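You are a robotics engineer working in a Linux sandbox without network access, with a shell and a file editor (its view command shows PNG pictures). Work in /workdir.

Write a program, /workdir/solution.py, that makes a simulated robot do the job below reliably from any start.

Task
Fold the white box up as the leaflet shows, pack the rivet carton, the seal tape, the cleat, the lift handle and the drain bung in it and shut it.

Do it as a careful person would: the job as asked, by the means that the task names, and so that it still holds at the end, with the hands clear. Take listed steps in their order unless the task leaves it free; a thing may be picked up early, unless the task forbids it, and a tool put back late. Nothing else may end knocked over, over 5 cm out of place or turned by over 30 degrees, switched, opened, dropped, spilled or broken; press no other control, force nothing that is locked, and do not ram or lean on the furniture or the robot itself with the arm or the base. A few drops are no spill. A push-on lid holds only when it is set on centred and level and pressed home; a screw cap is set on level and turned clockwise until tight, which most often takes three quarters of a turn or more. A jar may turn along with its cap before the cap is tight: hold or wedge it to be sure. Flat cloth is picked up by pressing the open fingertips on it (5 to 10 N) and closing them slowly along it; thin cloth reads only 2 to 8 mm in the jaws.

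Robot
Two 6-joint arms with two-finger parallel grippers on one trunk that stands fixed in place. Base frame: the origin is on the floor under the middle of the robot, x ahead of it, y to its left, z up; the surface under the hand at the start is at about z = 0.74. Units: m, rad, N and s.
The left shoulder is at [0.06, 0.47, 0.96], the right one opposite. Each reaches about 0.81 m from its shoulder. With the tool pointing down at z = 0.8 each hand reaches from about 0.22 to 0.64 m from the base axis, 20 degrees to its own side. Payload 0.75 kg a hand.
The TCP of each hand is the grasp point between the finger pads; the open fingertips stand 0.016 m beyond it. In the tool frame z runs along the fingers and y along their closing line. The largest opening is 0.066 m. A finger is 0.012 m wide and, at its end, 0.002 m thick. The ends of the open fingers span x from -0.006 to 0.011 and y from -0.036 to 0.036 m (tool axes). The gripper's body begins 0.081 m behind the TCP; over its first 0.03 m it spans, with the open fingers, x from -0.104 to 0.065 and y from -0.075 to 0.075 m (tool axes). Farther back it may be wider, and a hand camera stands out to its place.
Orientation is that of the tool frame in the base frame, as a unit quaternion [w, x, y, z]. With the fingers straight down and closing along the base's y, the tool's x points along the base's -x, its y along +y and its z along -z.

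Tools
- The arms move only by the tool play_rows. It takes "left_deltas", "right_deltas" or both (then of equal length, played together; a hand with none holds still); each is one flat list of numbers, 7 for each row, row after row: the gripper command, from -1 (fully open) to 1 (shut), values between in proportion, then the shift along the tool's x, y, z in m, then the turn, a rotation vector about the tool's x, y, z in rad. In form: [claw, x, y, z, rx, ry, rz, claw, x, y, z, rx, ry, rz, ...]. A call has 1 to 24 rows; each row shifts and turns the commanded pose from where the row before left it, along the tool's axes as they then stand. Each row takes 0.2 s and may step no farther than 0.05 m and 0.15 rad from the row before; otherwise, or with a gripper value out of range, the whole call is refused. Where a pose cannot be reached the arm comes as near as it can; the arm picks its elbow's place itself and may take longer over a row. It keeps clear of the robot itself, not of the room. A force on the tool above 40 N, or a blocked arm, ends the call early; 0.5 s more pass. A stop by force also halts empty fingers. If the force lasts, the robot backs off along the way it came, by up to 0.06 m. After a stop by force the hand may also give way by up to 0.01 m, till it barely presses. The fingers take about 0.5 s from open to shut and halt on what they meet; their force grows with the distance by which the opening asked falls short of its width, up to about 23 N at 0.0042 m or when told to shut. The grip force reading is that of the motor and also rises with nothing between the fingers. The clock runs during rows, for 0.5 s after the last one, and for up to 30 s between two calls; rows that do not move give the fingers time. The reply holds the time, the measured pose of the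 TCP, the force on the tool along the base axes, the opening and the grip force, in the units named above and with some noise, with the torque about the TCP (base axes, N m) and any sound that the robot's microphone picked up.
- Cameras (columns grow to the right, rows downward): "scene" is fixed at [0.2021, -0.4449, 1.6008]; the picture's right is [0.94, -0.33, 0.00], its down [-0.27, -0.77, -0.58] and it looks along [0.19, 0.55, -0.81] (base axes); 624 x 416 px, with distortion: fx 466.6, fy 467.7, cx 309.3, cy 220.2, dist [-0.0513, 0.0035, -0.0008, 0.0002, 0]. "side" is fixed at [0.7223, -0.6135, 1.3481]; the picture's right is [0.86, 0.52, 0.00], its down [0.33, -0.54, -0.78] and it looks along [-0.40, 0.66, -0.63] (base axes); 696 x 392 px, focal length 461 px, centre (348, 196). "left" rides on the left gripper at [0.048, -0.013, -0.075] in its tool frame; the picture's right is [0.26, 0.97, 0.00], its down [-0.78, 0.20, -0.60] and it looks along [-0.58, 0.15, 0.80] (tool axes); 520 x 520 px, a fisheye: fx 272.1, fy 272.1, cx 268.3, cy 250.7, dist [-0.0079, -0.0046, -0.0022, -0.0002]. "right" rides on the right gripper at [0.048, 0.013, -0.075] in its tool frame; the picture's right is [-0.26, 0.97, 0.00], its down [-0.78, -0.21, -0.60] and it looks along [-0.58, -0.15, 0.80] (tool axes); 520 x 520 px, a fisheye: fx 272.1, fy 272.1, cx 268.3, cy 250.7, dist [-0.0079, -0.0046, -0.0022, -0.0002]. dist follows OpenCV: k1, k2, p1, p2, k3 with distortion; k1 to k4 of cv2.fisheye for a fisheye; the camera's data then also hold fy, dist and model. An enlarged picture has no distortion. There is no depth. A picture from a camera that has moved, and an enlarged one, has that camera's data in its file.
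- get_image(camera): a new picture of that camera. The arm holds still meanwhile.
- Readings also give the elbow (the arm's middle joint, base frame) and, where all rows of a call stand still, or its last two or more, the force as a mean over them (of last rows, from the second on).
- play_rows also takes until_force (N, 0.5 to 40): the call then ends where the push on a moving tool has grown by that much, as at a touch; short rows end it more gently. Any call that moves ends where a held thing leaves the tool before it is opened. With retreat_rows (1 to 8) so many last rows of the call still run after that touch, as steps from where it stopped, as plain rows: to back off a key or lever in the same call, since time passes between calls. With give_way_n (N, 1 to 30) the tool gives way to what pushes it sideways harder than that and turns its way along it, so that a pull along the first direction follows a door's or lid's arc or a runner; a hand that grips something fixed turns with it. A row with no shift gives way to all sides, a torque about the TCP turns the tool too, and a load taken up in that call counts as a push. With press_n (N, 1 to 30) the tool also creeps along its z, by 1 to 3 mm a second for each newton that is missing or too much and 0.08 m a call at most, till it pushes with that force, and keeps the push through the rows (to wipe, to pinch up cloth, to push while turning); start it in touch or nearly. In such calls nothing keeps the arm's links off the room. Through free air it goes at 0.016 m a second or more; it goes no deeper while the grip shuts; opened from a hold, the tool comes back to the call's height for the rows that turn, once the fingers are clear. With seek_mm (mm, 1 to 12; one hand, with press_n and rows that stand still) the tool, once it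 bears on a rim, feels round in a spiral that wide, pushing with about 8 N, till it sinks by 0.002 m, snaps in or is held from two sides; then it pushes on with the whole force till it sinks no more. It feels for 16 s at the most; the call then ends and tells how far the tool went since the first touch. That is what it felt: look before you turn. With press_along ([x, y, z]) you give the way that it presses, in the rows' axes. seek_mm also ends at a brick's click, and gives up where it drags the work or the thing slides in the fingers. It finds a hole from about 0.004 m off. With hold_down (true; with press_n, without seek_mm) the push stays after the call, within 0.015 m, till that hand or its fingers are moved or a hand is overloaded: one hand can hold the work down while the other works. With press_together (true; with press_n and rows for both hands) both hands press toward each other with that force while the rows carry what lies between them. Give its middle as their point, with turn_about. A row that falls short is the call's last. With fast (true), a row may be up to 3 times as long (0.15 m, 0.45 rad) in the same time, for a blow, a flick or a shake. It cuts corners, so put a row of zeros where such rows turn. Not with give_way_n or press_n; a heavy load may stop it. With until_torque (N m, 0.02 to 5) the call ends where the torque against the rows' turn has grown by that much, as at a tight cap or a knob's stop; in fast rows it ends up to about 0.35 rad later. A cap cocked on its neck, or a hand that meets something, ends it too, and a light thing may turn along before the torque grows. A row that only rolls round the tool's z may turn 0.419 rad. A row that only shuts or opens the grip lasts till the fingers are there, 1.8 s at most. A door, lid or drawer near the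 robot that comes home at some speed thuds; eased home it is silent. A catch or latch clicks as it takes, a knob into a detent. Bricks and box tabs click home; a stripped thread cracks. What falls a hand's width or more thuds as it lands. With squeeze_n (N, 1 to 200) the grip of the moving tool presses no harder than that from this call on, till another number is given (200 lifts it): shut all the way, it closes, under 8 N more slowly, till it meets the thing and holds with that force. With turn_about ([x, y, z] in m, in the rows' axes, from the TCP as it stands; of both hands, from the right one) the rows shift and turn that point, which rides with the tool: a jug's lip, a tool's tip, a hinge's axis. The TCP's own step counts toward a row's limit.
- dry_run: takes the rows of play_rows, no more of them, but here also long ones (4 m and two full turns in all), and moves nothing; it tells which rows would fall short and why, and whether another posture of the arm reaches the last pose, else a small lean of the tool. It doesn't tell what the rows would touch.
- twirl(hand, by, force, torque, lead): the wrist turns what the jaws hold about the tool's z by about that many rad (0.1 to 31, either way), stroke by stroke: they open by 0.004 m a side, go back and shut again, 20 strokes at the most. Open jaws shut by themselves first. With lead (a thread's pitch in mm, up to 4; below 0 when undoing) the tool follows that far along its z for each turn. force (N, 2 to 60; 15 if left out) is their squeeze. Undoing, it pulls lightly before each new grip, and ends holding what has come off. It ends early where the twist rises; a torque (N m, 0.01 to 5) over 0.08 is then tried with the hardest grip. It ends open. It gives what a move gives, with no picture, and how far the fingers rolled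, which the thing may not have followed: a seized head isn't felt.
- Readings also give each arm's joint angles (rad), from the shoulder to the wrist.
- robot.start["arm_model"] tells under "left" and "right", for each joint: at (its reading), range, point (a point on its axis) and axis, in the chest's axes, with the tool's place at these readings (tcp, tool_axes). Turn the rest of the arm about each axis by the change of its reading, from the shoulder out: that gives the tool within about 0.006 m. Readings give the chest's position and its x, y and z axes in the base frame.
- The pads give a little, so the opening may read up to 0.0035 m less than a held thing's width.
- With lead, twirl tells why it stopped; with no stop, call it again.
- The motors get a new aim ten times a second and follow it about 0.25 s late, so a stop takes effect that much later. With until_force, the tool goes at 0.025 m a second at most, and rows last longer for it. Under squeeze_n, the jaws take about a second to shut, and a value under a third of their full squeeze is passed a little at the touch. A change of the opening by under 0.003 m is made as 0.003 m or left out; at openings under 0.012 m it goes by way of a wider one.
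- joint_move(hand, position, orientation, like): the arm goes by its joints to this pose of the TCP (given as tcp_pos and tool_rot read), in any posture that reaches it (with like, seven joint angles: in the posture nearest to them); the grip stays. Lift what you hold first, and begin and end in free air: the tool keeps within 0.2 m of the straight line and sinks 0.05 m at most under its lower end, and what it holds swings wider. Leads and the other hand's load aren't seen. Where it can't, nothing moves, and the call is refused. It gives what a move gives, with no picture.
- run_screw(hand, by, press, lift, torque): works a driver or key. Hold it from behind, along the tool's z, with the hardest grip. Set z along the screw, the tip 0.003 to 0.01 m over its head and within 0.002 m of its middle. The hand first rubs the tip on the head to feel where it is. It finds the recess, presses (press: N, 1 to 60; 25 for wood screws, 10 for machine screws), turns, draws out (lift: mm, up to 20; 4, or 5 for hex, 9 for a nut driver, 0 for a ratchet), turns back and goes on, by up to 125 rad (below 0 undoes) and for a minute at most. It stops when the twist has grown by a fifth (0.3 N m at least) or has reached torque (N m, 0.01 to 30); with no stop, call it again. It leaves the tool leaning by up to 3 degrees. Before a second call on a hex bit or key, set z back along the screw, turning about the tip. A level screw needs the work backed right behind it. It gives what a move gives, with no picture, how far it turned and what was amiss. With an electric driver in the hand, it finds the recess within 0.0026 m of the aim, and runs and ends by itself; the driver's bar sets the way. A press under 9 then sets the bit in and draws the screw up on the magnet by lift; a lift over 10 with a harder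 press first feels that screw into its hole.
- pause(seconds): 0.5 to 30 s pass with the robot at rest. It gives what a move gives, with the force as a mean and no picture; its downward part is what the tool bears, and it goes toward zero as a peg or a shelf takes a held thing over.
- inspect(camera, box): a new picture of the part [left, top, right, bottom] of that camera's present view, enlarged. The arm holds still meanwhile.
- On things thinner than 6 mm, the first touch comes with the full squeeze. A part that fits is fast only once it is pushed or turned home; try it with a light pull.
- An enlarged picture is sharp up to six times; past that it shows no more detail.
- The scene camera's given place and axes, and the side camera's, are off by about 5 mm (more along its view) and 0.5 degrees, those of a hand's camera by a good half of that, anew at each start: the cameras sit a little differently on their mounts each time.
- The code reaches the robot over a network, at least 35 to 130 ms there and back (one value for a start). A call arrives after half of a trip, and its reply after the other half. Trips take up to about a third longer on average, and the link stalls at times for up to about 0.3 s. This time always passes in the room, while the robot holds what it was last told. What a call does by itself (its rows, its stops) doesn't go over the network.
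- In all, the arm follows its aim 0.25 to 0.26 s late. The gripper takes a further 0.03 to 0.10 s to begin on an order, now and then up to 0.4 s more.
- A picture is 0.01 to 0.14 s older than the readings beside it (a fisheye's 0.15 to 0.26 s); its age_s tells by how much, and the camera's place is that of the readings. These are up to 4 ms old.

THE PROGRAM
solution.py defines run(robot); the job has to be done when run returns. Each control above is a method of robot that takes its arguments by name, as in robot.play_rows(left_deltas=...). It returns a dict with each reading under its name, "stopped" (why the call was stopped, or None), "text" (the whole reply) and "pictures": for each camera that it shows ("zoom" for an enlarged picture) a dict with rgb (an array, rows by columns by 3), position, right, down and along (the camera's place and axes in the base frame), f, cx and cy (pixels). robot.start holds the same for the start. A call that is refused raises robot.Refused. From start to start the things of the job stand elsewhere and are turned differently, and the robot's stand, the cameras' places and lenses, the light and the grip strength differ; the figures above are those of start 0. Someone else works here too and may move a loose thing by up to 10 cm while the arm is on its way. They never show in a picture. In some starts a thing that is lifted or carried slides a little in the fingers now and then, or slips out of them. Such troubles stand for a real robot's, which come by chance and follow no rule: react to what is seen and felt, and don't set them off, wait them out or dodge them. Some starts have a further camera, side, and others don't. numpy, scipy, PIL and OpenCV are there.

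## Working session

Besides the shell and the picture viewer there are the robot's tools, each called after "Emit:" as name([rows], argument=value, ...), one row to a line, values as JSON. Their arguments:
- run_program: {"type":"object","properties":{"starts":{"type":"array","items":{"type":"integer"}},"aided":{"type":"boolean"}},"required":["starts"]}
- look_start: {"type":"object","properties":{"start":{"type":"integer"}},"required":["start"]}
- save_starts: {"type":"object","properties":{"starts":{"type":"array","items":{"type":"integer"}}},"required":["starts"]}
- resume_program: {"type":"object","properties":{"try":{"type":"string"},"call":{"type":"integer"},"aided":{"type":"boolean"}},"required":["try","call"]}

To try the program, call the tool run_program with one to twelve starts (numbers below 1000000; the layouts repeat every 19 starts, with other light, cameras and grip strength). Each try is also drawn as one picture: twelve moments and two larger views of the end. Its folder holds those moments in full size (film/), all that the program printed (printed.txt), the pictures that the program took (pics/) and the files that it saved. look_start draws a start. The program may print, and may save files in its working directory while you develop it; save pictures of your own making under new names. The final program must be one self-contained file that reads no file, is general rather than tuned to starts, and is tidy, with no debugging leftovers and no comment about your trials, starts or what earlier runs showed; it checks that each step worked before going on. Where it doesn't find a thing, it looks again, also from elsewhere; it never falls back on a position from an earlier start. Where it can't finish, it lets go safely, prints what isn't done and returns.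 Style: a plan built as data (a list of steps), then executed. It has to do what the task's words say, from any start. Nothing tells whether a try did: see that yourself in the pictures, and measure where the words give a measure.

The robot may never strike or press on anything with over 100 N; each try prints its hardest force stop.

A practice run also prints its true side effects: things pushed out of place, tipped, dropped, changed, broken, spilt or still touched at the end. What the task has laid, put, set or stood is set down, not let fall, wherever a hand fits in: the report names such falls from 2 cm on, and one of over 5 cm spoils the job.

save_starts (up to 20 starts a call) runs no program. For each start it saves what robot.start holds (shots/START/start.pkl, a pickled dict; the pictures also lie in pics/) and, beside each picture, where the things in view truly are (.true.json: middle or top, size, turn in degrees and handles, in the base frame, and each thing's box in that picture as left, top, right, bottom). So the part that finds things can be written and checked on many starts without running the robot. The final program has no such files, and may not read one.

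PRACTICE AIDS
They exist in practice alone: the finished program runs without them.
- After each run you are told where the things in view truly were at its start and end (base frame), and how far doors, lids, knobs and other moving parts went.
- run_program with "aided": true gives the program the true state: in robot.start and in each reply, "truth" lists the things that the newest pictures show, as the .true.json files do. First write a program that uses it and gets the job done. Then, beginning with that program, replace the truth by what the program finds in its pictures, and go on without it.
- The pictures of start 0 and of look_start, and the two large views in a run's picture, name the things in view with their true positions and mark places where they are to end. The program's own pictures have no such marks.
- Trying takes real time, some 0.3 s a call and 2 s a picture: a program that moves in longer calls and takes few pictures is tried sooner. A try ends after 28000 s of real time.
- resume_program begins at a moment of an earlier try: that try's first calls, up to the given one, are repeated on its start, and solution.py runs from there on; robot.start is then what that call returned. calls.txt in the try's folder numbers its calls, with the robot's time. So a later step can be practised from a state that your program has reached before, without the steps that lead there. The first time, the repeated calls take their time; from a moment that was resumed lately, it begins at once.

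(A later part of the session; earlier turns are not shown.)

View /workdir/pics/a.png

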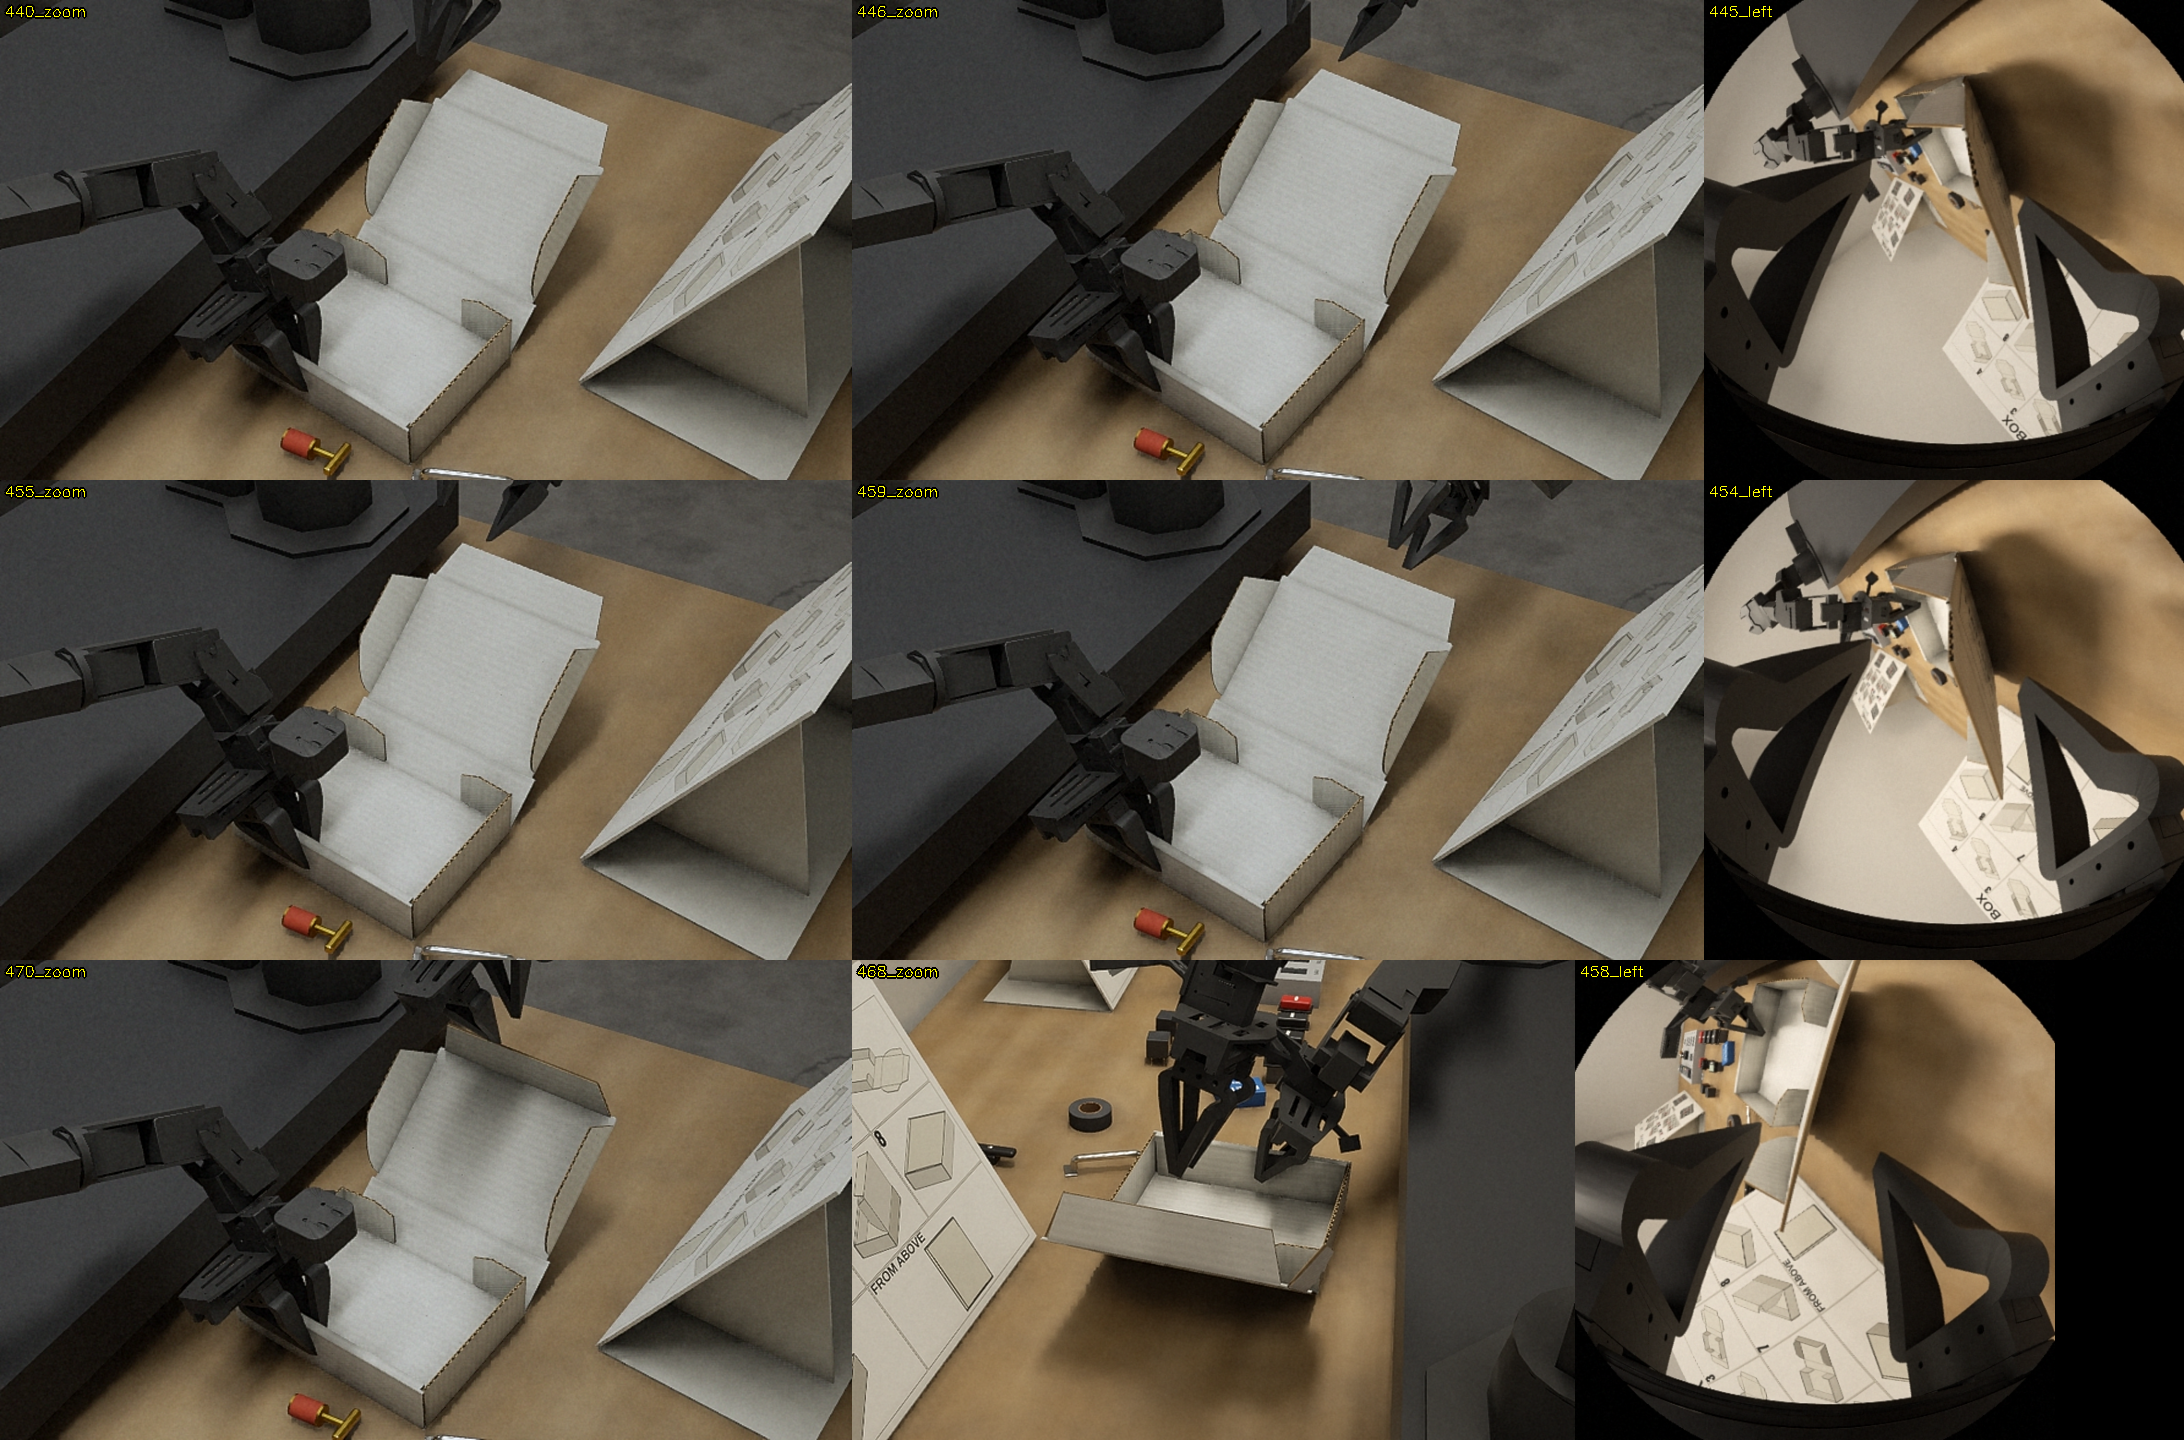

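```bash
cd /workdir && sed -n '392,430p' runs/144_start427/calls.txt | tr '\n' ';'; sed -n '/^def wing_turn/,/^def flap_turn/p' dev/moves.py; sed -n '/^def seek_crease/,/^def locate/p' dev/vision.py; sed -n '/^class View/,/^def refine/p' dev/vision.py
```

```text
392 687.3 s play_rows;393 687.3 s inspect;394 687.4 s get_image;395 687.5 s inspect;396 693.5 s play_rows;397 694.3 s play_rows;398 694.4 s inspect;399 694.5 s get_image;400 694.5 s inspect;401 697.0 s play_rows;402 697.8 s play_rows;403 706.0 s play_rows;404 710.0 s play_rows;405 712.0 s play_rows;406 714.6 s play_rows;407 714.7 s inspect;408 714.8 s get_image;409 714.9 s inspect;410 718.1 s play_rows;411 718.2 s inspect;412 718.3 s get_image;413 718.4 s inspect;414 719.9 s play_rows;415 720.7 s play_rows;416 722.1 s play_rows;417 727.5 s play_rows;418 730.0 s play_rows;419 732.4 s play_rows;420 734.2 s play_rows;421 734.3 s inspect;422 734.4 s get_image;423 734.5 s inspect;424 737.3 s play_rows;425 740.0 s play_rows;426 744.4 s play_rows;427 748.0 s play_rows;428 748.1 s get_image;429 749.8 s play_rows;430 751.0 s play_rows;def wing_turn(box, s, angles):
    name = SIDES[s] + " wing"
    return [grip(box.copy({name: a}), name, 125 * s, 230, -90 - s * np.interp(a, [30, 135], [5, 20]), s) for a in angles]


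def flap_turn(box, poses):
def seek_crease(box, views, name, low, high):
    """Set a crease to the angle at which the rims that it carries are best seen."""
    pick, prior = np.flatnonzero(CARRIED[EDGE_PANEL, INDEX[name]]), box[name]

    def score(angle):
        return sum(v.evidence(box.copy({name: angle}), pick) for v in views) - 4 * min(abs(angle - prior) / 30, 1)

    box[name] = max(np.arange(low, high + 1, 2.0), key=score)


def splayed(box, views, name):
    """Whether a panel that should be folded is plainly seen sticking out."""
    pick = np.flatnonzero(EDGE_PANEL == INDEX[name])
    return max(sum(v.evidence(box.copy({name: angle}), pick) for v in views) for angle in range(-10, 31, 4)) > 35


def seek_lid(box, views):
    """Set the back wall and the lid together; the lid's folded edges count too, where they border on bare table."""
    pick, corners = np.flatnonzero(CARRIED[EDGE_PANEL, INDEX["back"]]), OUTLINES[INDEX["lid"]]
    ring = np.linspace(corners, np.roll(corners, -1, 0), 20).reshape(-1, 2)
    rings = [np.c_[ring + k * (ring - corners.mean(0)), np.zeros(len(ring))] for k in (0, 0.26)]

    def tried(angles):
        return box.copy({"back": angles[0], "lid": np.clip(angles[1] - angles[0], 0, 94)})

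    def score(angles):
        t = tried(angles).frames()[0][INDEX["lid"]]
        rim, beyond = (p @ t[:3, :3].T + t[:3, 3] for p in rings)
        seen = sum(v.evidence(tried(angles), pick) + np.sum(v.stray(beyond, 0.002) - 3 * v.stray(rim, 0.004)) for v in views)
        return seen - min(abs(angles[1] - box["back"] - box["lid"]), 15)

    most = box["back"] + box["lid"] + 30  # it may have sprung open, but it never shuts by itself
    best = max(((back, back + lid) for back in range(24, 89, 8) for lid in range(0, 97, 4) if back + lid < most), key=score)
    box.angles = tried(max(best + np.array(list(itertools.product((-4, 0, 4), (-2, 0, 2)))), key=score)).angles


def table_grid(centre, half, cell, z):
    s = np.arange(-half, half + cell / 2, cell)
    x, y = np.meshgrid(centre[0] + s, centre[1] + s)
    return np.stack([x, y, np.full_like(x, z)], -1)


def find_blank(views, centre, half, yaws, cell=0.005):
    """The place at which the flat blank best explains the pale patch on the table, and how well."""
    grid = table_grid(centre, half + 0.35, cell, TABLE + BOARD)
    votes = 0
    for v in views:
        px = v.project(grid)
        ahead = (grid - v.t[:3, 3]) @ v.t[:3, 2] > 0.03
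        lit = (sample((~v.dark).astype(np.float32), px) > 0.99) & ahead
        if lit.sum() > 200:
            pale = sample(v.pale, px)
            wood, board = np.percentile(pale[lit], [8, 92])
            votes = votes + lit * np.clip((pale - (wood + board) / 2) / 0.06, -1, 1)
    votes = np.clip(votes + np.zeros(grid.shape[:2]), -1, 1).astype(np.float32)
    k, best = int(round(0.35 / cell)), (-1, None)
    for yaw in yaws:
        mask = np.zeros((2 * k + 1, 2 * k + 1), np.uint8)
        for poly in OUTLINES:
            cv2.fillPoly(mask, [np.round((poly @ rz(yaw)[:2, :2].T / cell + k) * 16).astype(np.int32)], 1, shift=4)
        disc = cv2.getStructuringElement(cv2.MORPH_ELLIPSE, (9, 9))
        wide, core = cv2.dilate(mask, disc).astype(np.float32), cv2.erode(mask, disc).astype(np.float32)
        shape = 2 * mask - wide - 0.8 * core
        _, score, _, (i, j) = cv2.minMaxLoc(cv2.matchTemplate(votes, shape / np.abs(shape).sum(), cv2.TM_CCORR))
        if score > best[0]:
            best = score, Box(*grid[j + k, i + k, :2], yaw)
    return best


def sight_blank(view, box):
    """Where a camera stands relative to the flat blank, and how sharply that is known; None if it is not seen well."""
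    _, rough = find_blank([view], box.t[:2, 3], 0.05, box.yaw + np.radians(np.arange(-8, 9, 2)))
    still = np.zeros(len(NAMES))
    info = refine(rough, [view], (14, 10, 8, 6, 4, 3, 2, 2), np.zeros(6), still, [0.02] * 3 + [0.06] * 3)[-6:, -6:]
    if view.matched.sum() < 130 or view.matched.sum() < 0.6 * view.sought.sum():
        return None
    cov = np.linalg.inv(info + np.eye(6)) + np.diag([0.0003] * 3 + [0.0012] * 3) ** 2
    return inv(rough.t) @ view.t, np.linalg.cholesky(np.linalg.inv(cov)).T


def finger_outline():
    """Points and tangents along the outline of the open fingers as the hand's camera sees them (tool frame)."""
    a, da = np.array([7.67, 36.0, 15.46]), np.array([0.213, 0.402, -1])
    b, db = np.array([-1.75, 33.0, 15.56]), np.array([-0.351, 0.095, -1])
    end = np.array([9.42, 0, -0.1])
    rows = [(a + t * da, da) for t in range(2, 30, 2)] + [(b + t * db, -db) for t in range(2, 60, 3)]
    rows = np.array(rows + [(b + t * end, unit(end)) for t in np.linspace(0.2, 0.8, 6)])
    return np.vstack([rows[:, 0], rows[:, 0] * [1, -1, 1]]) / 1000, np.vstack([rows[:, 1], rows[:, 1] * [-1, 1, -1]])


def find_mount(views, nominal):
    """The camera's place on the hand, from the outline of the open fingers in its pictures."""
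    cam, (p, along) = views[0], finger_outline()
    img = cv2.GaussianBlur(np.log(np.mean([v.rgb.mean(2) for v in views], 0).astype(np.float32) + 20), (0, 0), 0.8)

    def pixels(x, points):
        t = nudged(nominal, x)
        return cam.lens((points - t[:3, 3]) @ t[:3, :3])

    def outline(x):
        u = pixels(x, p)
        t = pixels(x, p + 1e-4 * along) - u
        return u, np.column_stack([-t[:, 1], t[:, 0]]) / np.linalg.norm(t, axis=1)[:, None]

    def contrast(x):
        u, n = outline(x)
        return (sample(img, u - 3 * n) - sample(img, u + 3 * n)).sum()

    steps = np.arange(-0.009, 0.0091, 0.001)
    x = max((np.r_[nominal[:3, :3] @ [a, b, c], 0, 0, 0] for a in steps for b in steps for c in (-0.003, 0, 0.003)),
            key=contrast)
    sigma = np.array([0.0025] * 3 + [0.0045] * 3)
    for reach in (6, 4, 3, 2, 2):
        u, n = outline(x)
        off, depth = find_steps(img, u, n, reach)
        w = (depth > 0.1) / (1 + (4 * off / reach) ** 2) / 0.3 ** 2
        jac = np.column_stack([((pixels(x + 1e-5 * e, p) - u) * n).sum(1) / 1e-5 for e in np.eye(6)])
        x = x + np.linalg.solve(jac.T * w @ jac + np.diag(sigma ** -2), jac.T * w @ off - x / sigma ** 2)
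    return nudged(nominal, x)


class Calibration:
    """How the arms and the cameras truly stand, from sightings of the flat blank."""
    ARM = np.array([0.006] * 3 + [0.04] * 3 + [0.005] * 3 + [0.006] * 3 + [0.0004] * 3 + [0.003] * 3)
    FIXED = np.array([0.006] * 3 + [0.008] * 3)

    def __init__(self, start):
        self.mount = {h: inv(read_pose(start, h)) @ Camera(start["pictures"][h]).t for h in HANDS}
        self.x = {name: np.zeros(18 if name in HANDS else 6) for name in start["pictures"]}
        self.fingers = {h: np.eye(4) for h in HANDS}
        self.sightings, self.places = [], []

    def footing(self, hand):
        x, pivot = self.x[hand], np.array([0.3, 0.15 * SIDE[hand], 0.85])
        r = rotm(x[9:12])
        return pose(x[6:9] + pivot - r @ pivot, r)

    def tool(self, hand, q):
        return self.footing(hand) @ fk(hand, q + self.x[hand][:6]) @ self.fingers[hand]

    def joints(self, hand, tool):
        return ik(hand, inv(self.footing(hand)) @ tool @ inv(self.fingers[hand])) - self.x[hand][:6]

    def camera(self, name, q, given):
        if name in HANDS:
            x = self.x[name]
            return self.footing(name) @ fk(name, q + x[:6]) @ pose(x[12:15], rotm(x[15:])) @ self.mount[name]
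        return nudged(given, self.x[name])

    def add(self, views, box):
        """Take in pictures of the flat blank lying near box; returns its place and the cameras that saw it."""
        used = []
        for v in views:
            v.t = self.camera(v.name, v.q, v.given)
            seen = sight_blank(v, box)
            if seen:
                self.sightings.append((v.name, v.q, v.given, len(self.places), *seen))
                used.append(v.name)
        if not used:
            return box, used
        self.places.append([*box.t[:2, 3], box.yaw])
        sigma = np.concatenate([self.ARM if name in HANDS else self.FIXED for name in self.x])
        cuts = np.cumsum([len(x) for x in self.x.values()])

        def misfit(y):
            *parts, places = np.split(y, cuts)
            self.x, self.places = dict(zip(self.x, parts)), places.reshape(-1, 3).tolist()
            boxes = [Box(*p).t for p in self.places]
            return np.concatenate([root @ difference(boxes[k] @ rel, self.camera(name, q, given))
                                   for name, q, given, k, rel, root in self.sightings] + [y[:len(sigma)] / sigma])

        y = np.concatenate(list(self.x.values()) + self.places)
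        misfit(least_squares(misfit, y, loss="soft_l1", f_scale=2, x_scale=0.01, max_nfev=25, ftol=1e-4).x)
        return Box(*self.places[-1]), used


def locate(box, views, shift, loose):
class View(Camera):
    """A picture made ready for finding the rims of white board."""

    def __init__(self, pic, name, q=None):
        super().__init__(pic)
        self.name, self.q, self.given = name, q, self.t.copy()
        rgb = cv2.GaussianBlur(self.rgb.astype(np.float32), (0, 0), 0.8)
        self.white = np.percentile(rgb[..., 0], 95)
        self.blue = rgb[..., 2] / self.white
        smooth = cv2.GaussianBlur(rgb, (0, 0), 1.2)
        self.pale = (smooth[..., 2] + 1) / (smooth[..., 0] + 1)
        self.dark = smooth[..., 0] < 0.45 * self.white
        bulk = cv2.morphologyEx((self.dark & (self.pale > 0.7)).astype(np.uint8), cv2.MORPH_OPEN, np.ones((7, 7)))
        self.hidden = cv2.dilate(bulk, np.ones((9, 9))).astype(np.float32)

    def to_rim(self):
        """For each of twelve directions: how far each pixel is from a step that way from white to brown."""
        gx, gy = (cv2.Sobel(-self.pale, cv2.CV_32F, k, 1 - k) for k in (1, 0))
        steps = (cv2.Canny(np.int16(gx * 1000), np.int16(gy * 1000), 110, 220, L2gradient=True) > 0) & (self.hidden == 0)
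        way = np.arctan2(gy, gx)
        return np.array([cv2.distanceTransform(np.uint8(~(steps & (np.cos(way - k * np.pi / 6) > 0.9))), cv2.DIST_L2, 3)
                         for k in range(12)])

    def to_line(self):
        """How far each pixel is from a thin dark line."""
        dip = cv2.morphologyEx(self.blue, cv2.MORPH_BLACKHAT, np.ones((11, 11)))
        return cv2.distanceTransform(np.uint8((dip < 0.07) | (self.hidden > 0)), cv2.DIST_L2, 3)

    def bare(self):
        """How deep each pixel lies in the bare table. Board seen edge-on or from below is brown too, but not smooth."""
        brown = (self.pale < 0.72 * np.percentile(self.pale[~self.dark], 95)) & (self.hidden == 0)
        deep = cv2.distanceTransform(np.uint8(brown), cv2.DIST_L2, 3) > 6
        if deep.any():
            light = cv2.GaussianBlur(self.rgb.mean(2, dtype=np.float32), (0, 0), 0.8)
            detail = cv2.GaussianBlur(np.abs(light - cv2.GaussianBlur(light, (0, 0), 1.6)), (0, 0), 1.0)
            brown &= ~deep | (detail < 3.2 * np.median(detail[deep]))
        return cv2.distanceTransform(np.uint8(brown), cv2.DIST_L2, 3)

    def pixels(self, p, length):
        """How many pixels a length spans at these points."""
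        return 1.5 + length * self.f[0] / np.linalg.norm(p - self.t[:3, 3], axis=-1)

    def stray(self, p, slack):
        """How clearly (0 to 1) the table shows where these points of board should be."""
        return np.clip(sample(self.bare, self.project(p), 0.0) / self.pixels(p, slack) - 0.5, 0, 1)

    def support(self, p, n, slack):
        """How well (0 to 1) rim points with pixel normals n lie on such steps, when they may be off by slack (m)."""
        u = np.round(self.project(p)).astype(int)
        inside = np.clip(u, 0, np.array(self.pale.shape[::-1]) - 1)
        way = np.round(np.arctan2(n[:, 1], n[:, 0]) * 6 / np.pi).astype(int) % 12
        return np.maximum(1 - self.to_rim[way, inside[..., 1], inside[..., 0]] / self.pixels(p, slack), 0) * (u == inside).all(-1)

    def rims(self, box, pick=slice(None)):
        """The rims of the faces turned to the camera: points, pixels, outward pixel normals, whether in sight."""
        p, out, face, free = box.seen_edges(self.t[:3, 3], pick)
        slant = self.facing(p, face)
        p = p + face * (np.sign(slant) * BOARD / 2)[:, None]
        u = self.project(p)
        t = self.project(p + 1e-4 * np.cross(face, out)) - u
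        n = np.column_stack([t[:, 1], -t[:, 0]]) / np.maximum(np.linalg.norm(t, axis=1), 1e-9)[:, None]
        n *= np.sign(((self.project(p + 1e-4 * out) - u) * n).sum(1))[:, None]
        return p, u, n, free & (np.abs(slant) > 0.1)

    def facing(self, p, normal):
        """The cosines between normals and the way to the camera; zero where the picture does not show the point."""
        ray = self.t[:3, 3] - p
        shown = (ray @ self.t[:3, 2] < -0.02) & (sample(self.hidden, self.project(p), 1.0) < 0.01)
        return shown * (ray * normal).sum(1) / np.linalg.norm(ray, axis=1)

    def evidence(self, box, pick):
        """How much speaks for these edges: steps from white to brown at the rims, dark lines where a cut faces the camera."""
        p, out, _, free = box.seen_edges(self.t[:3, 3], pick)
        rim, _, n, shown = self.rims(box, pick)
        steps = shown * self.support(rim, n, 0.003) - 1.5 * self.stray(p, 0.004)
        lines = np.maximum(1 - sample(self.to_line, self.project(p)) / self.pixels(p, 0.002), 0) - 0.3
        return steps[(out[:, 2] > -0.7) | (p[:, 2] > TABLE + 0.012)].sum() + lines[free & (self.facing(p, out) > 0.4)].sum()


def nudged(t, x):
    return pose(t[:3, 3] + x[:3], rotm(x[3:]) @ t[:3, :3])


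def difference(a, b):
    return np.r_[a[:3, 3] - b[:3, 3], rotv(a[:3, :3] @ b[:3, :3].T)]


def refine(box, views, reaches, place, creases, slack):
```

```bash
cd /workdir && sed -i 's/box=\[200, 40, 520, 280\]/box=[260, 40, 440, 200]/' /tmp/probe.py && sed -i 's/r2 = robot.get_image(camera="scene")/r2 = robot.get_image(camera="left")/' /tmp/probe.py && cp /tmp/probe.py solution.py; sed -n '/^def wing_pinch/,/^$/p' dev/moves.py;  sed -n '/^def grip/,/^$/p' dev/moves.py; sed -n '/^def backed/,/^$/p' dev/moves.py
```

```text
def wing_pinch(box, s, steps, out=0):
    """One finger on the wing's edge, the other behind the lid; each step is the wing's angle and the jaws' skew."""
    name, path = SIDES[s] + " wing", []
    for angle, skew in steps:
        along, across = polar(42, 180 - angle - skew)
        gap = across + 3 + (along + 7 * np.sign(skew)) * np.tan(np.radians(skew))
        path.append(grip(box.copy({name: 180 - skew}), name, (96.5 + along - out) * s, 225, 8 * s - 90, 1,
                         gap, gap / 2 - across - 1.5))
    return path

def grip(box, name, u, v, heading, camera, gap=0, above=0):
    """The jaws across a panel's faces; place (mm) and the fingers' heading are those on the flat blank."""
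    t = box.frames()[0][INDEX[name]]
    r = aim(level(heading), x=level(heading + 90 * camera))
    return Goal(t[:3, :3] @ [u, v, above] / 1000 + t[:3, 3], t[:3, :3] @ r, gap / 1000)

def backed(goal, distance, gap=None):
    """The goal drawn back along the fingers."""
    return goal.but(-distance * goal.r[:, 2], gap=goal.gap if gap is None else gap, push=(0, 0, 0))
```

Emit:
resume_program(try="144_start427", call=402, aided=true)

```text
start 427: the program ran to its end; ended at 698 s after 3 calls; force stops 0; side effects: kit box front is still touched; kit box inner is still touched; picture: runs/146_start427/film.png
truly, at the start (base frame, m): white box middle [0.275, 0.279, 0.741], turned -27.0 degrees; rivet carton middle [0.364, -0.12, 0.75], turned 20.0 degrees; white box inside top [0.276, 0.28, 0.743], turned -27.0 degrees; seal tape middle [0.525, -0.033, 0.749], turned 166.0 degrees; cleat middle [0.623, 0.074, 0.749], turned -3.0 degrees; lift handle middle [0.476, 0.068, 0.75], turned 15.0 degrees; drain bung middle [0.353, 0.027, 0.75], turned 4.0 degrees; white box right back ear middle [0.433, 0.312, 0.741], turned to 0.0 degrees (shut 90.0, open 0.0); leaflet middle [0.635, 0.401, 0.873], turned -97.0 degrees; white box right lid wing middle [0.469, 0.405, 0.741], turned to 0.0 degrees (shut 90.0, open 0.0); white box right side middle [0.388, 0.222, 0.741], turned to 0.0 degrees (shut 90.0, open 0.0); white box back wall middle [0.321, 0.369, 0.741], turned to -0.0 degrees (shut 90.0, open 0.0); white box lid middle [0.364, 0.455, 0.741], turned to 0.0 degrees (shut 90.0, open 0.0); lamp rocker middle [0.32, -0.18, 0.759], turned -87.0 degrees; white box right front ear middle [0.342, 0.13, 0.741], turned to -0.0 degrees (shut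 90.0, open 0.0); white box lid flap middle [0.405, 0.537, 0.741], turned to 0.0 degrees (shut 90.0, open 0.0)
truly, at the end (base frame, m): white box middle [0.338, 0.146, 0.741], turned -7.0 degrees; rivet carton middle [0.364, -0.12, 0.75], turned 20.0 degrees; white box inside top [0.338, 0.148, 0.743], turned -7.0 degrees; seal tape middle [0.525, -0.033, 0.749], turned 166.0 degrees; cleat middle [0.623, 0.074, 0.749], turned -3.0 degrees; lift handle middle [0.482, 0.062, 0.75], turned 21.0 degrees; drain bung middle [0.353, 0.027, 0.75], turned 4.0 degrees; white box inner wall middle [0.329, 0.077, 0.766], turned to 90.1 degrees (shut 90.0, open 0.0); white box front wall middle [0.328, 0.07, 0.766], turned to 89.6 degrees (shut 90.0, open 0.0); white box wall top middle [0.328, 0.074, 0.79], turned to 90.5 degrees (shut 90.0, open 0.0); white box left lid wing middle [0.257, 0.321, 0.833], turned to 74.1 degrees (shut 90.0, open 0.0); white box lid middle [0.359, 0.316, 0.817], turned to -1.6 degrees (shut 90.0, open 0.0); white box lid flap middle [0.368, 0.388, 0.872], turned to -1.3 degrees (shut 90.0, open 0.0); white box left side middle [0.237, 0.159, 0.766], turned to 89.4 degrees (shut 90.0, open 0.0); white box right side middle [0.438, 0.134, 0.766], turned to 90.0 degrees (shut 90.0, open 0.0); white box left back ear middle [0.273, 0.23, 0.766], turned to 86.5 degrees (shut 90.0, open 0.0)
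truly, parts that move: white box right back ear turns from 90 (shut) to 0 (open) degrees: 0 at the start, -30.4 to 153.5 on the way, 85.3 at the end; white box right lid wing turns from 90 (shut) to 0 (open) degrees: 0 at the start, 0 to 166 on the way, 94.3 at the end; white box right side turns from 90 (shut) to 0 (open) degrees: 0 at the start, 0 to 149.1 on the way, 90 at the end; white box back wall turns from 90 (shut) to 0 (open) degrees: -0 at the start, -1.5 to 90.5 on the way, 40.6 at the end; white box lid turns from 90 (shut) to 0 (open) degrees: 0 at the start, -6.5 to 12.1 on the way, -1.6 at the end; white box right front ear turns from 90 (shut) to 0 (open) degrees: -0 at the start, -30 to 151.2 on the way, 89.6 at the end; white box lid flap turns from 90 (shut) to 0 (open) degrees: 0 at the start, -14.5 to 0.8 on the way, -1.3 at the end; white box left back ear turns from 90 (shut) to 0 (open) degrees: 0 at the start, -24.8 to 155.1 on the way, 86.5 at the end
{'left_tcp_pos': [0.2653, 0.3471, 0.8529], 'left_tool_rot': [0.142, 0.309, 0.818, -0.464], 'left_ft_force': [-2.7, 0.6, 1.8], 'left_ft_torque': [-0.02, 0.11, -0.05], 'left_grip_width': 0.0661, 'left_joint angles': [-0.209, 0.206, 0.0, 2.59, 1.121, 1.136, -1.866]}
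{'name': 'white box', 'centre': [0.338, 0.146, 0.741], 'yaw': -7.0, 'tilt': 0, 'foot_top_z': [0.74, 0.743]}
{'name': 'white box left lid wing', 'centre': [0.257, 0.321, 0.833], 'moves': 'turns', 'axis': [0.1, 0.78, 0.61], 'pivot': [0.263, 0.328, 0.817], 'now': 74.1, 'shut_open': [90.0, 0.0]}
```

Emit:
resume_program(try="144_start427", call=404, aided=true)

```text
start 427: the program ran to its end; ended at 710 s after 3 calls; force stops 0; side effects: kit box front is still touched; kit box inner is still touched; picture: runs/147_start427/film.png
truly, at the start (base frame, m): white box middle [0.275, 0.279, 0.741], turned -27.0 degrees; rivet carton middle [0.364, -0.12, 0.75], turned 20.0 degrees; white box inside top [0.276, 0.28, 0.743], turned -27.0 degrees; seal tape middle [0.525, -0.033, 0.749], turned 166.0 degrees; cleat middle [0.623, 0.074, 0.749], turned -3.0 degrees; lift handle middle [0.476, 0.068, 0.75], turned 15.0 degrees; drain bung middle [0.353, 0.027, 0.75], turned 4.0 degrees; white box right back ear middle [0.433, 0.312, 0.741], turned to 0.0 degrees (shut 90.0, open 0.0); leaflet middle [0.635, 0.401, 0.873], turned -97.0 degrees; white box right lid wing middle [0.469, 0.405, 0.741], turned to 0.0 degrees (shut 90.0, open 0.0); white box right side middle [0.388, 0.222, 0.741], turned to 0.0 degrees (shut 90.0, open 0.0); white box back wall middle [0.321, 0.369, 0.741], turned to -0.0 degrees (shut 90.0, open 0.0); white box lid middle [0.364, 0.455, 0.741], turned to 0.0 degrees (shut 90.0, open 0.0); lamp rocker middle [0.32, -0.18, 0.759], turned -87.0 degrees; white box right front ear middle [0.342, 0.13, 0.741], turned to -0.0 degrees (shut 90.0, open 0.0); white box lid flap middle [0.405, 0.537, 0.741], turned to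 0.0 degrees (shut 90.0, open 0.0)
truly, at the end (base frame, m): white box middle [0.337, 0.147, 0.742], turned -7.0 degrees; rivet carton middle [0.364, -0.12, 0.75], turned 20.0 degrees; white box inside top [0.337, 0.149, 0.743], turned -7.0 degrees; seal tape middle [0.525, -0.033, 0.749], turned 166.0 degrees; cleat middle [0.623, 0.074, 0.749], turned -3.0 degrees; lift handle middle [0.482, 0.062, 0.75], turned 21.0 degrees; drain bung middle [0.353, 0.027, 0.75], turned 4.0 degrees; white box inner wall middle [0.329, 0.077, 0.766], turned to 90.2 degrees (shut 90.0, open 0.0); white box front wall middle [0.328, 0.071, 0.766], turned to 89.6 degrees (shut 90.0, open 0.0); white box wall top middle [0.328, 0.074, 0.791], turned to 90.4 degrees (shut 90.0, open 0.0); white box lid middle [0.357, 0.315, 0.818], turned to -0.4 degrees (shut 90.0, open 0.0); white box lid flap middle [0.366, 0.385, 0.877], turned to 1.4 degrees (shut 90.0, open 0.0); white box left lid wing middle [0.255, 0.319, 0.834], turned to 74.1 degrees (shut 90.0, open 0.0); white box left side middle [0.236, 0.159, 0.766], turned to 89.4 degrees (shut 90.0, open 0.0); white box right side middle [0.438, 0.135, 0.766], turned to 90.0 degrees (shut 90.0, open 0.0); white box back wall middle [0.349, 0.242, 0.757], turned to 39.8 degrees (shut 90.0, open 0.0)
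truly, parts that move: white box right back ear turns from 90 (shut) to 0 (open) degrees: 0 at the start, 0 to 0 on the way, 0 at the end; white box right lid wing turns from 90 (shut) to 0 (open) degrees: 0 at the start, 0 to 0 on the way, 0 at the end; white box right side turns from 90 (shut) to 0 (open) degrees: 0 at the start, 0 to 90 on the way, 90 at the end; white box back wall turns from 90 (shut) to 0 (open) degrees: -0 at the start, -0 to 39.8 on the way, 39.8 at the end; white box lid turns from 90 (shut) to 0 (open) degrees: 0 at the start, -1.6 to 0 on the way, -0.4 at the end; white box right front ear turns from 90 (shut) to 0 (open) degrees: -0 at the start, -0 to -0 on the way, -0 at the end; white box lid flap turns from 90 (shut) to 0 (open) degrees: 0 at the start, -1.3 to 1.4 on the way, 1.4 at the end; white box inner wall turns from 90 (shut) to 0 (open) degrees: 90.1 at the start, 90.1 to 90.2 on the way, 90.2 at the end
{'left_tcp_pos': [0.3041, 0.3544, 0.84], 'left_tool_rot': [0.006, 0.019, 0.895, -0.445], 'left_ft_force': [-2.9, -1.0, 1.4], 'left_ft_torque': [0.07, 0.01, 0.12], 'left_grip_width': 0.0136, 'left_joint angles': [-0.175, 0.244, 0.0, 2.491, 1.127, 1.049, -1.141]}
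{'name': 'white box', 'centre': [0.337, 0.147, 0.742], 'yaw': -7.0, 'tilt': 0, 'foot_top_z': [0.74, 0.743]}
{'name': 'white box left lid wing', 'centre': [0.255, 0.319, 0.834], 'moves': 'turns', 'axis': [0.09, 0.77, 0.63], 'pivot': [0.261, 0.327, 0.818], 'now': 74.1, 'shut_open': [90.0, 0.0]}
{'name': 'white box back wall', 'centre': [0.349, 0.242, 0.757], 'moves': 'turns', 'axis': [0.99, -0.12, 0.0], 'pivot': [0.346, 0.223, 0.741], 'now': 39.8, 'shut_open': [90.0, 0.0]}
```

```bash
cd /workdir && python3 dev/mont.py 2 560 $(ls runs/146_start427/pics/*_zoom.png | tail -1) $(ls runs/146_start427/pics/*_left.png | tail -1) $(ls runs/147_start427/pics/*_zoom.png | tail -1) $(ls runs/147_start427/pics/*_left.png | tail -1)
```

```text
(no output)
```

View /workdir/pics/a.png

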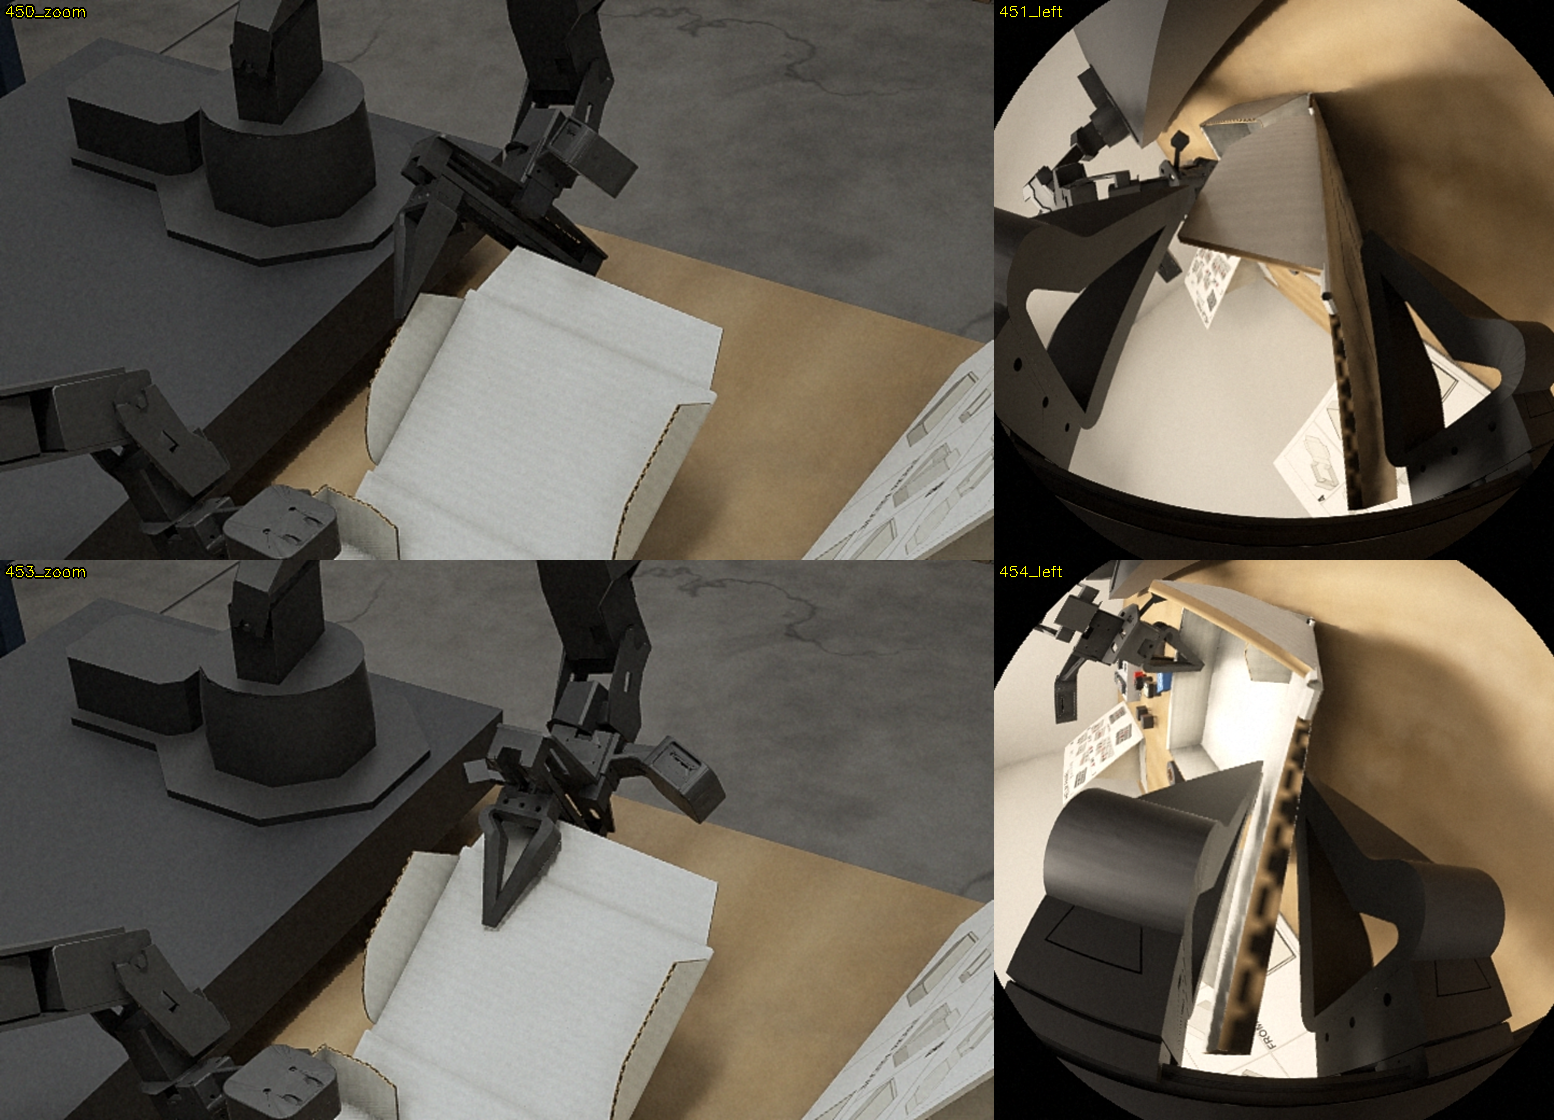

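```bash
cd /workdir && cp /tmp/solution_143.py solution.py; cat dev/evw.py dev/rewatch.py dev/load.py; ls runs/*/log.pkl | wc -l; ls /tmp/*.py | tr '\n' ' '; cat runs/144_start427/pics/454_left.json | tr -d ' \n' | cut -c1-600; ls runs/144_start427/pics/*.png | head -30 | xargs -n1 basename | tr '\n' ' '
```

```text
exec(open('/workdir/dev/vt.py').read())
import sys,os,functools,time
from multiprocessing import Pool
load=functools.lru_cache(None)(load)
def job(run):
    try: j,log=load(run)
    except Exception as e: return run,0,[],[]
    out=[];c=0;R=[]
    for n,e in log.items():
        if 'watch' in e and (e['watch'][1] or os.environ.get('ALL')):
            b,V,loose,es=watch_at(run,n); tb,seen=true_box(es,b); loose=loose or {}
            r=locate(b,V,.13 if sum(v.name in HANDS for v in V)==2 else .025,loose); c+=1
            bad=[f'{short(k)}{b[k]:.0f}/{tb[k]:.0f}@{n}' for k in loose if k in seen and abs(tb[k]-b[k])>(9 if 'ear' in k else 5)]
            d=np.linalg.norm(b.t[:2,3]-tb.t[:2,3])*1000
            if d>9: bad+=[f'd{d:.0f}@{n}']
            out+=bad
            ratio=r[0].sum()/r[1].sum()
            st=sum(v.stray(b.seen_edges(v.t[:3,3])[0],0.004).sum() for v in V)/r[1].sum() if hasattr(View,'stray') else 0
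            R.append((ratio,st,bool(bad),run,n))
    return run,c,out,R
if __name__=='__main__':
    runs=[os.path.basename(d) for a in sys.argv[1:] for d in sorted(glob.glob(f'/workdir/runs/{a}*'))]
    t=time.time(); A=[]
    for run,c,out,R in Pool(2).map(job,runs,1):
        A+=R
        if out: print(run,c,*out)
    pickle.dump(A,open('/tmp/evw.pkl','wb'))
    print(len(A),'looks',sum(a[2] for a in A),'bad',int(time.time()-t),'s')
exec(open('/workdir/dev/vt.py').read())
import sys
for run in sys.argv[1:]:
    j,log=load(run); out=[]
    for n,e in log.items():
        if 'watch' in e and e['watch'][1]:
            b,V,loose,es=watch_at(run,n); tb,seen=true_box(es,b); m,s=locate(b,V,.025,loose)
            out+=[f'{short(k)}{b[k]:.0f}'+(f'/{tb[k]:.0f}@{n}' if abs(tb[k]-b[k])>3 else '') for k in loose if k in seen]
    print(run,*out)
exec(open('/workdir/dev/off.py').read())
import zlib,glob
def unplain(o):
    if isinstance(o, dict):
        d = {k: unplain(v) for k, v in o.items()}
        if '__cls' in d:
            x = object.__new__(globals()[d.pop('__cls')]); x.__dict__.update(d); return x
        return d
    if isinstance(o, (list, tuple)): return type(o)(unplain(v) for v in o)
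    return o
def load(run,n=None):
    d=sorted(glob.glob(f'/workdir/runs/{run}*'))[0]
    n=n or max(int(f.split('_')[-1][:-4]) for f in glob.glob(d+'/snap_*'))
    return unplain(pickle.loads(zlib.decompress(open(f'{d}/snap_{n}.pkl','rb').read()))[1]),{e['n']:e for e in pickle.load(open(d+'/log.pkl','rb'))}
240
/tmp/a.py /tmp/b.py /tmp/c.py /tmp/c1.py /tmp/c2.py /tmp/c3.py /tmp/c4.py /tmp/c5.py /tmp/camscan.py /tmp/e.py /tmp/evf.py /tmp/fl.py /tmp/g.py /tmp/g1.py /tmp/g2.py /tmp/g3.py /tmp/h.py /tmp/h1.py /tmp/h2.py /tmp/h3.py /tmp/h4.py /tmp/h5.py /tmp/h6.py /tmp/h7.py /tmp/h8.py /tmp/l.py /tmp/l1.py /tmp/l2.py /tmp/l3.py /tmp/mc.py /tmp/mc_old.py /tmp/mcs.py /tmp/p.py /tmp/p2.py /tmp/p3.py /tmp/pinscan.py /tmp/probe.py /tmp/q.py /tmp/r1.py /tmp/r2.py /tmp/r3.py /tmp/r4.py /tmp/slips.py /tmp/sol_keep.py /tmp/solution_101.py /tmp/solution_104.py /tmp/solution_105.py /tmp/solution_109.py /tmp/solution_129.py /tmp/solution_130.py /tmp/solution_132.py /tmp/solution_136.py /tmp/solution_143.py /tmp/st.py /tmp/t.py /tmp/v.py {"position":[0.2252,0.5157,0.9307],"right":[0.3248,0.518,-0.7914],"down":[0.7723,0.3377,0.538],"along":[0.5459,-0.7859,-0.2904],"f":272.1,"cx":268.3,"cy":250.7,"fy":272.1,"dist":[-0.0079,-0.0046,-0.0022,-0.0002],"model":"fisheye","age_s":0.227}
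000_left.png 000_right.png 000_scene.png 000_side.png 002_scene.png 003_side.png 005_left.png 008_left.png 011_left.png 013_left.png 016_left.png 020_left.png 023_left.png 025_left.png 029_right.png 032_right.png 034_right.png 037_right.png 041_right.png 043_right.png 047_right.png 050_right.png 052_right.png 066_zoom.png 067_right.png 068_left.png 069_zoom.png 081_zoom.png 082_right.png 083_left.png 
```

Emit:
save_starts(starts=[427,392])

```text
shots/427: start.pkl, pics/000_scene.true.json, pics/000_right.true.json, pics/000_left.true.json, pics/000_side.true.json
shots/392: start.pkl, pics/000_scene.true.json, pics/000_right.true.json, pics/000_left.true.json, pics/000_side.true.json
```

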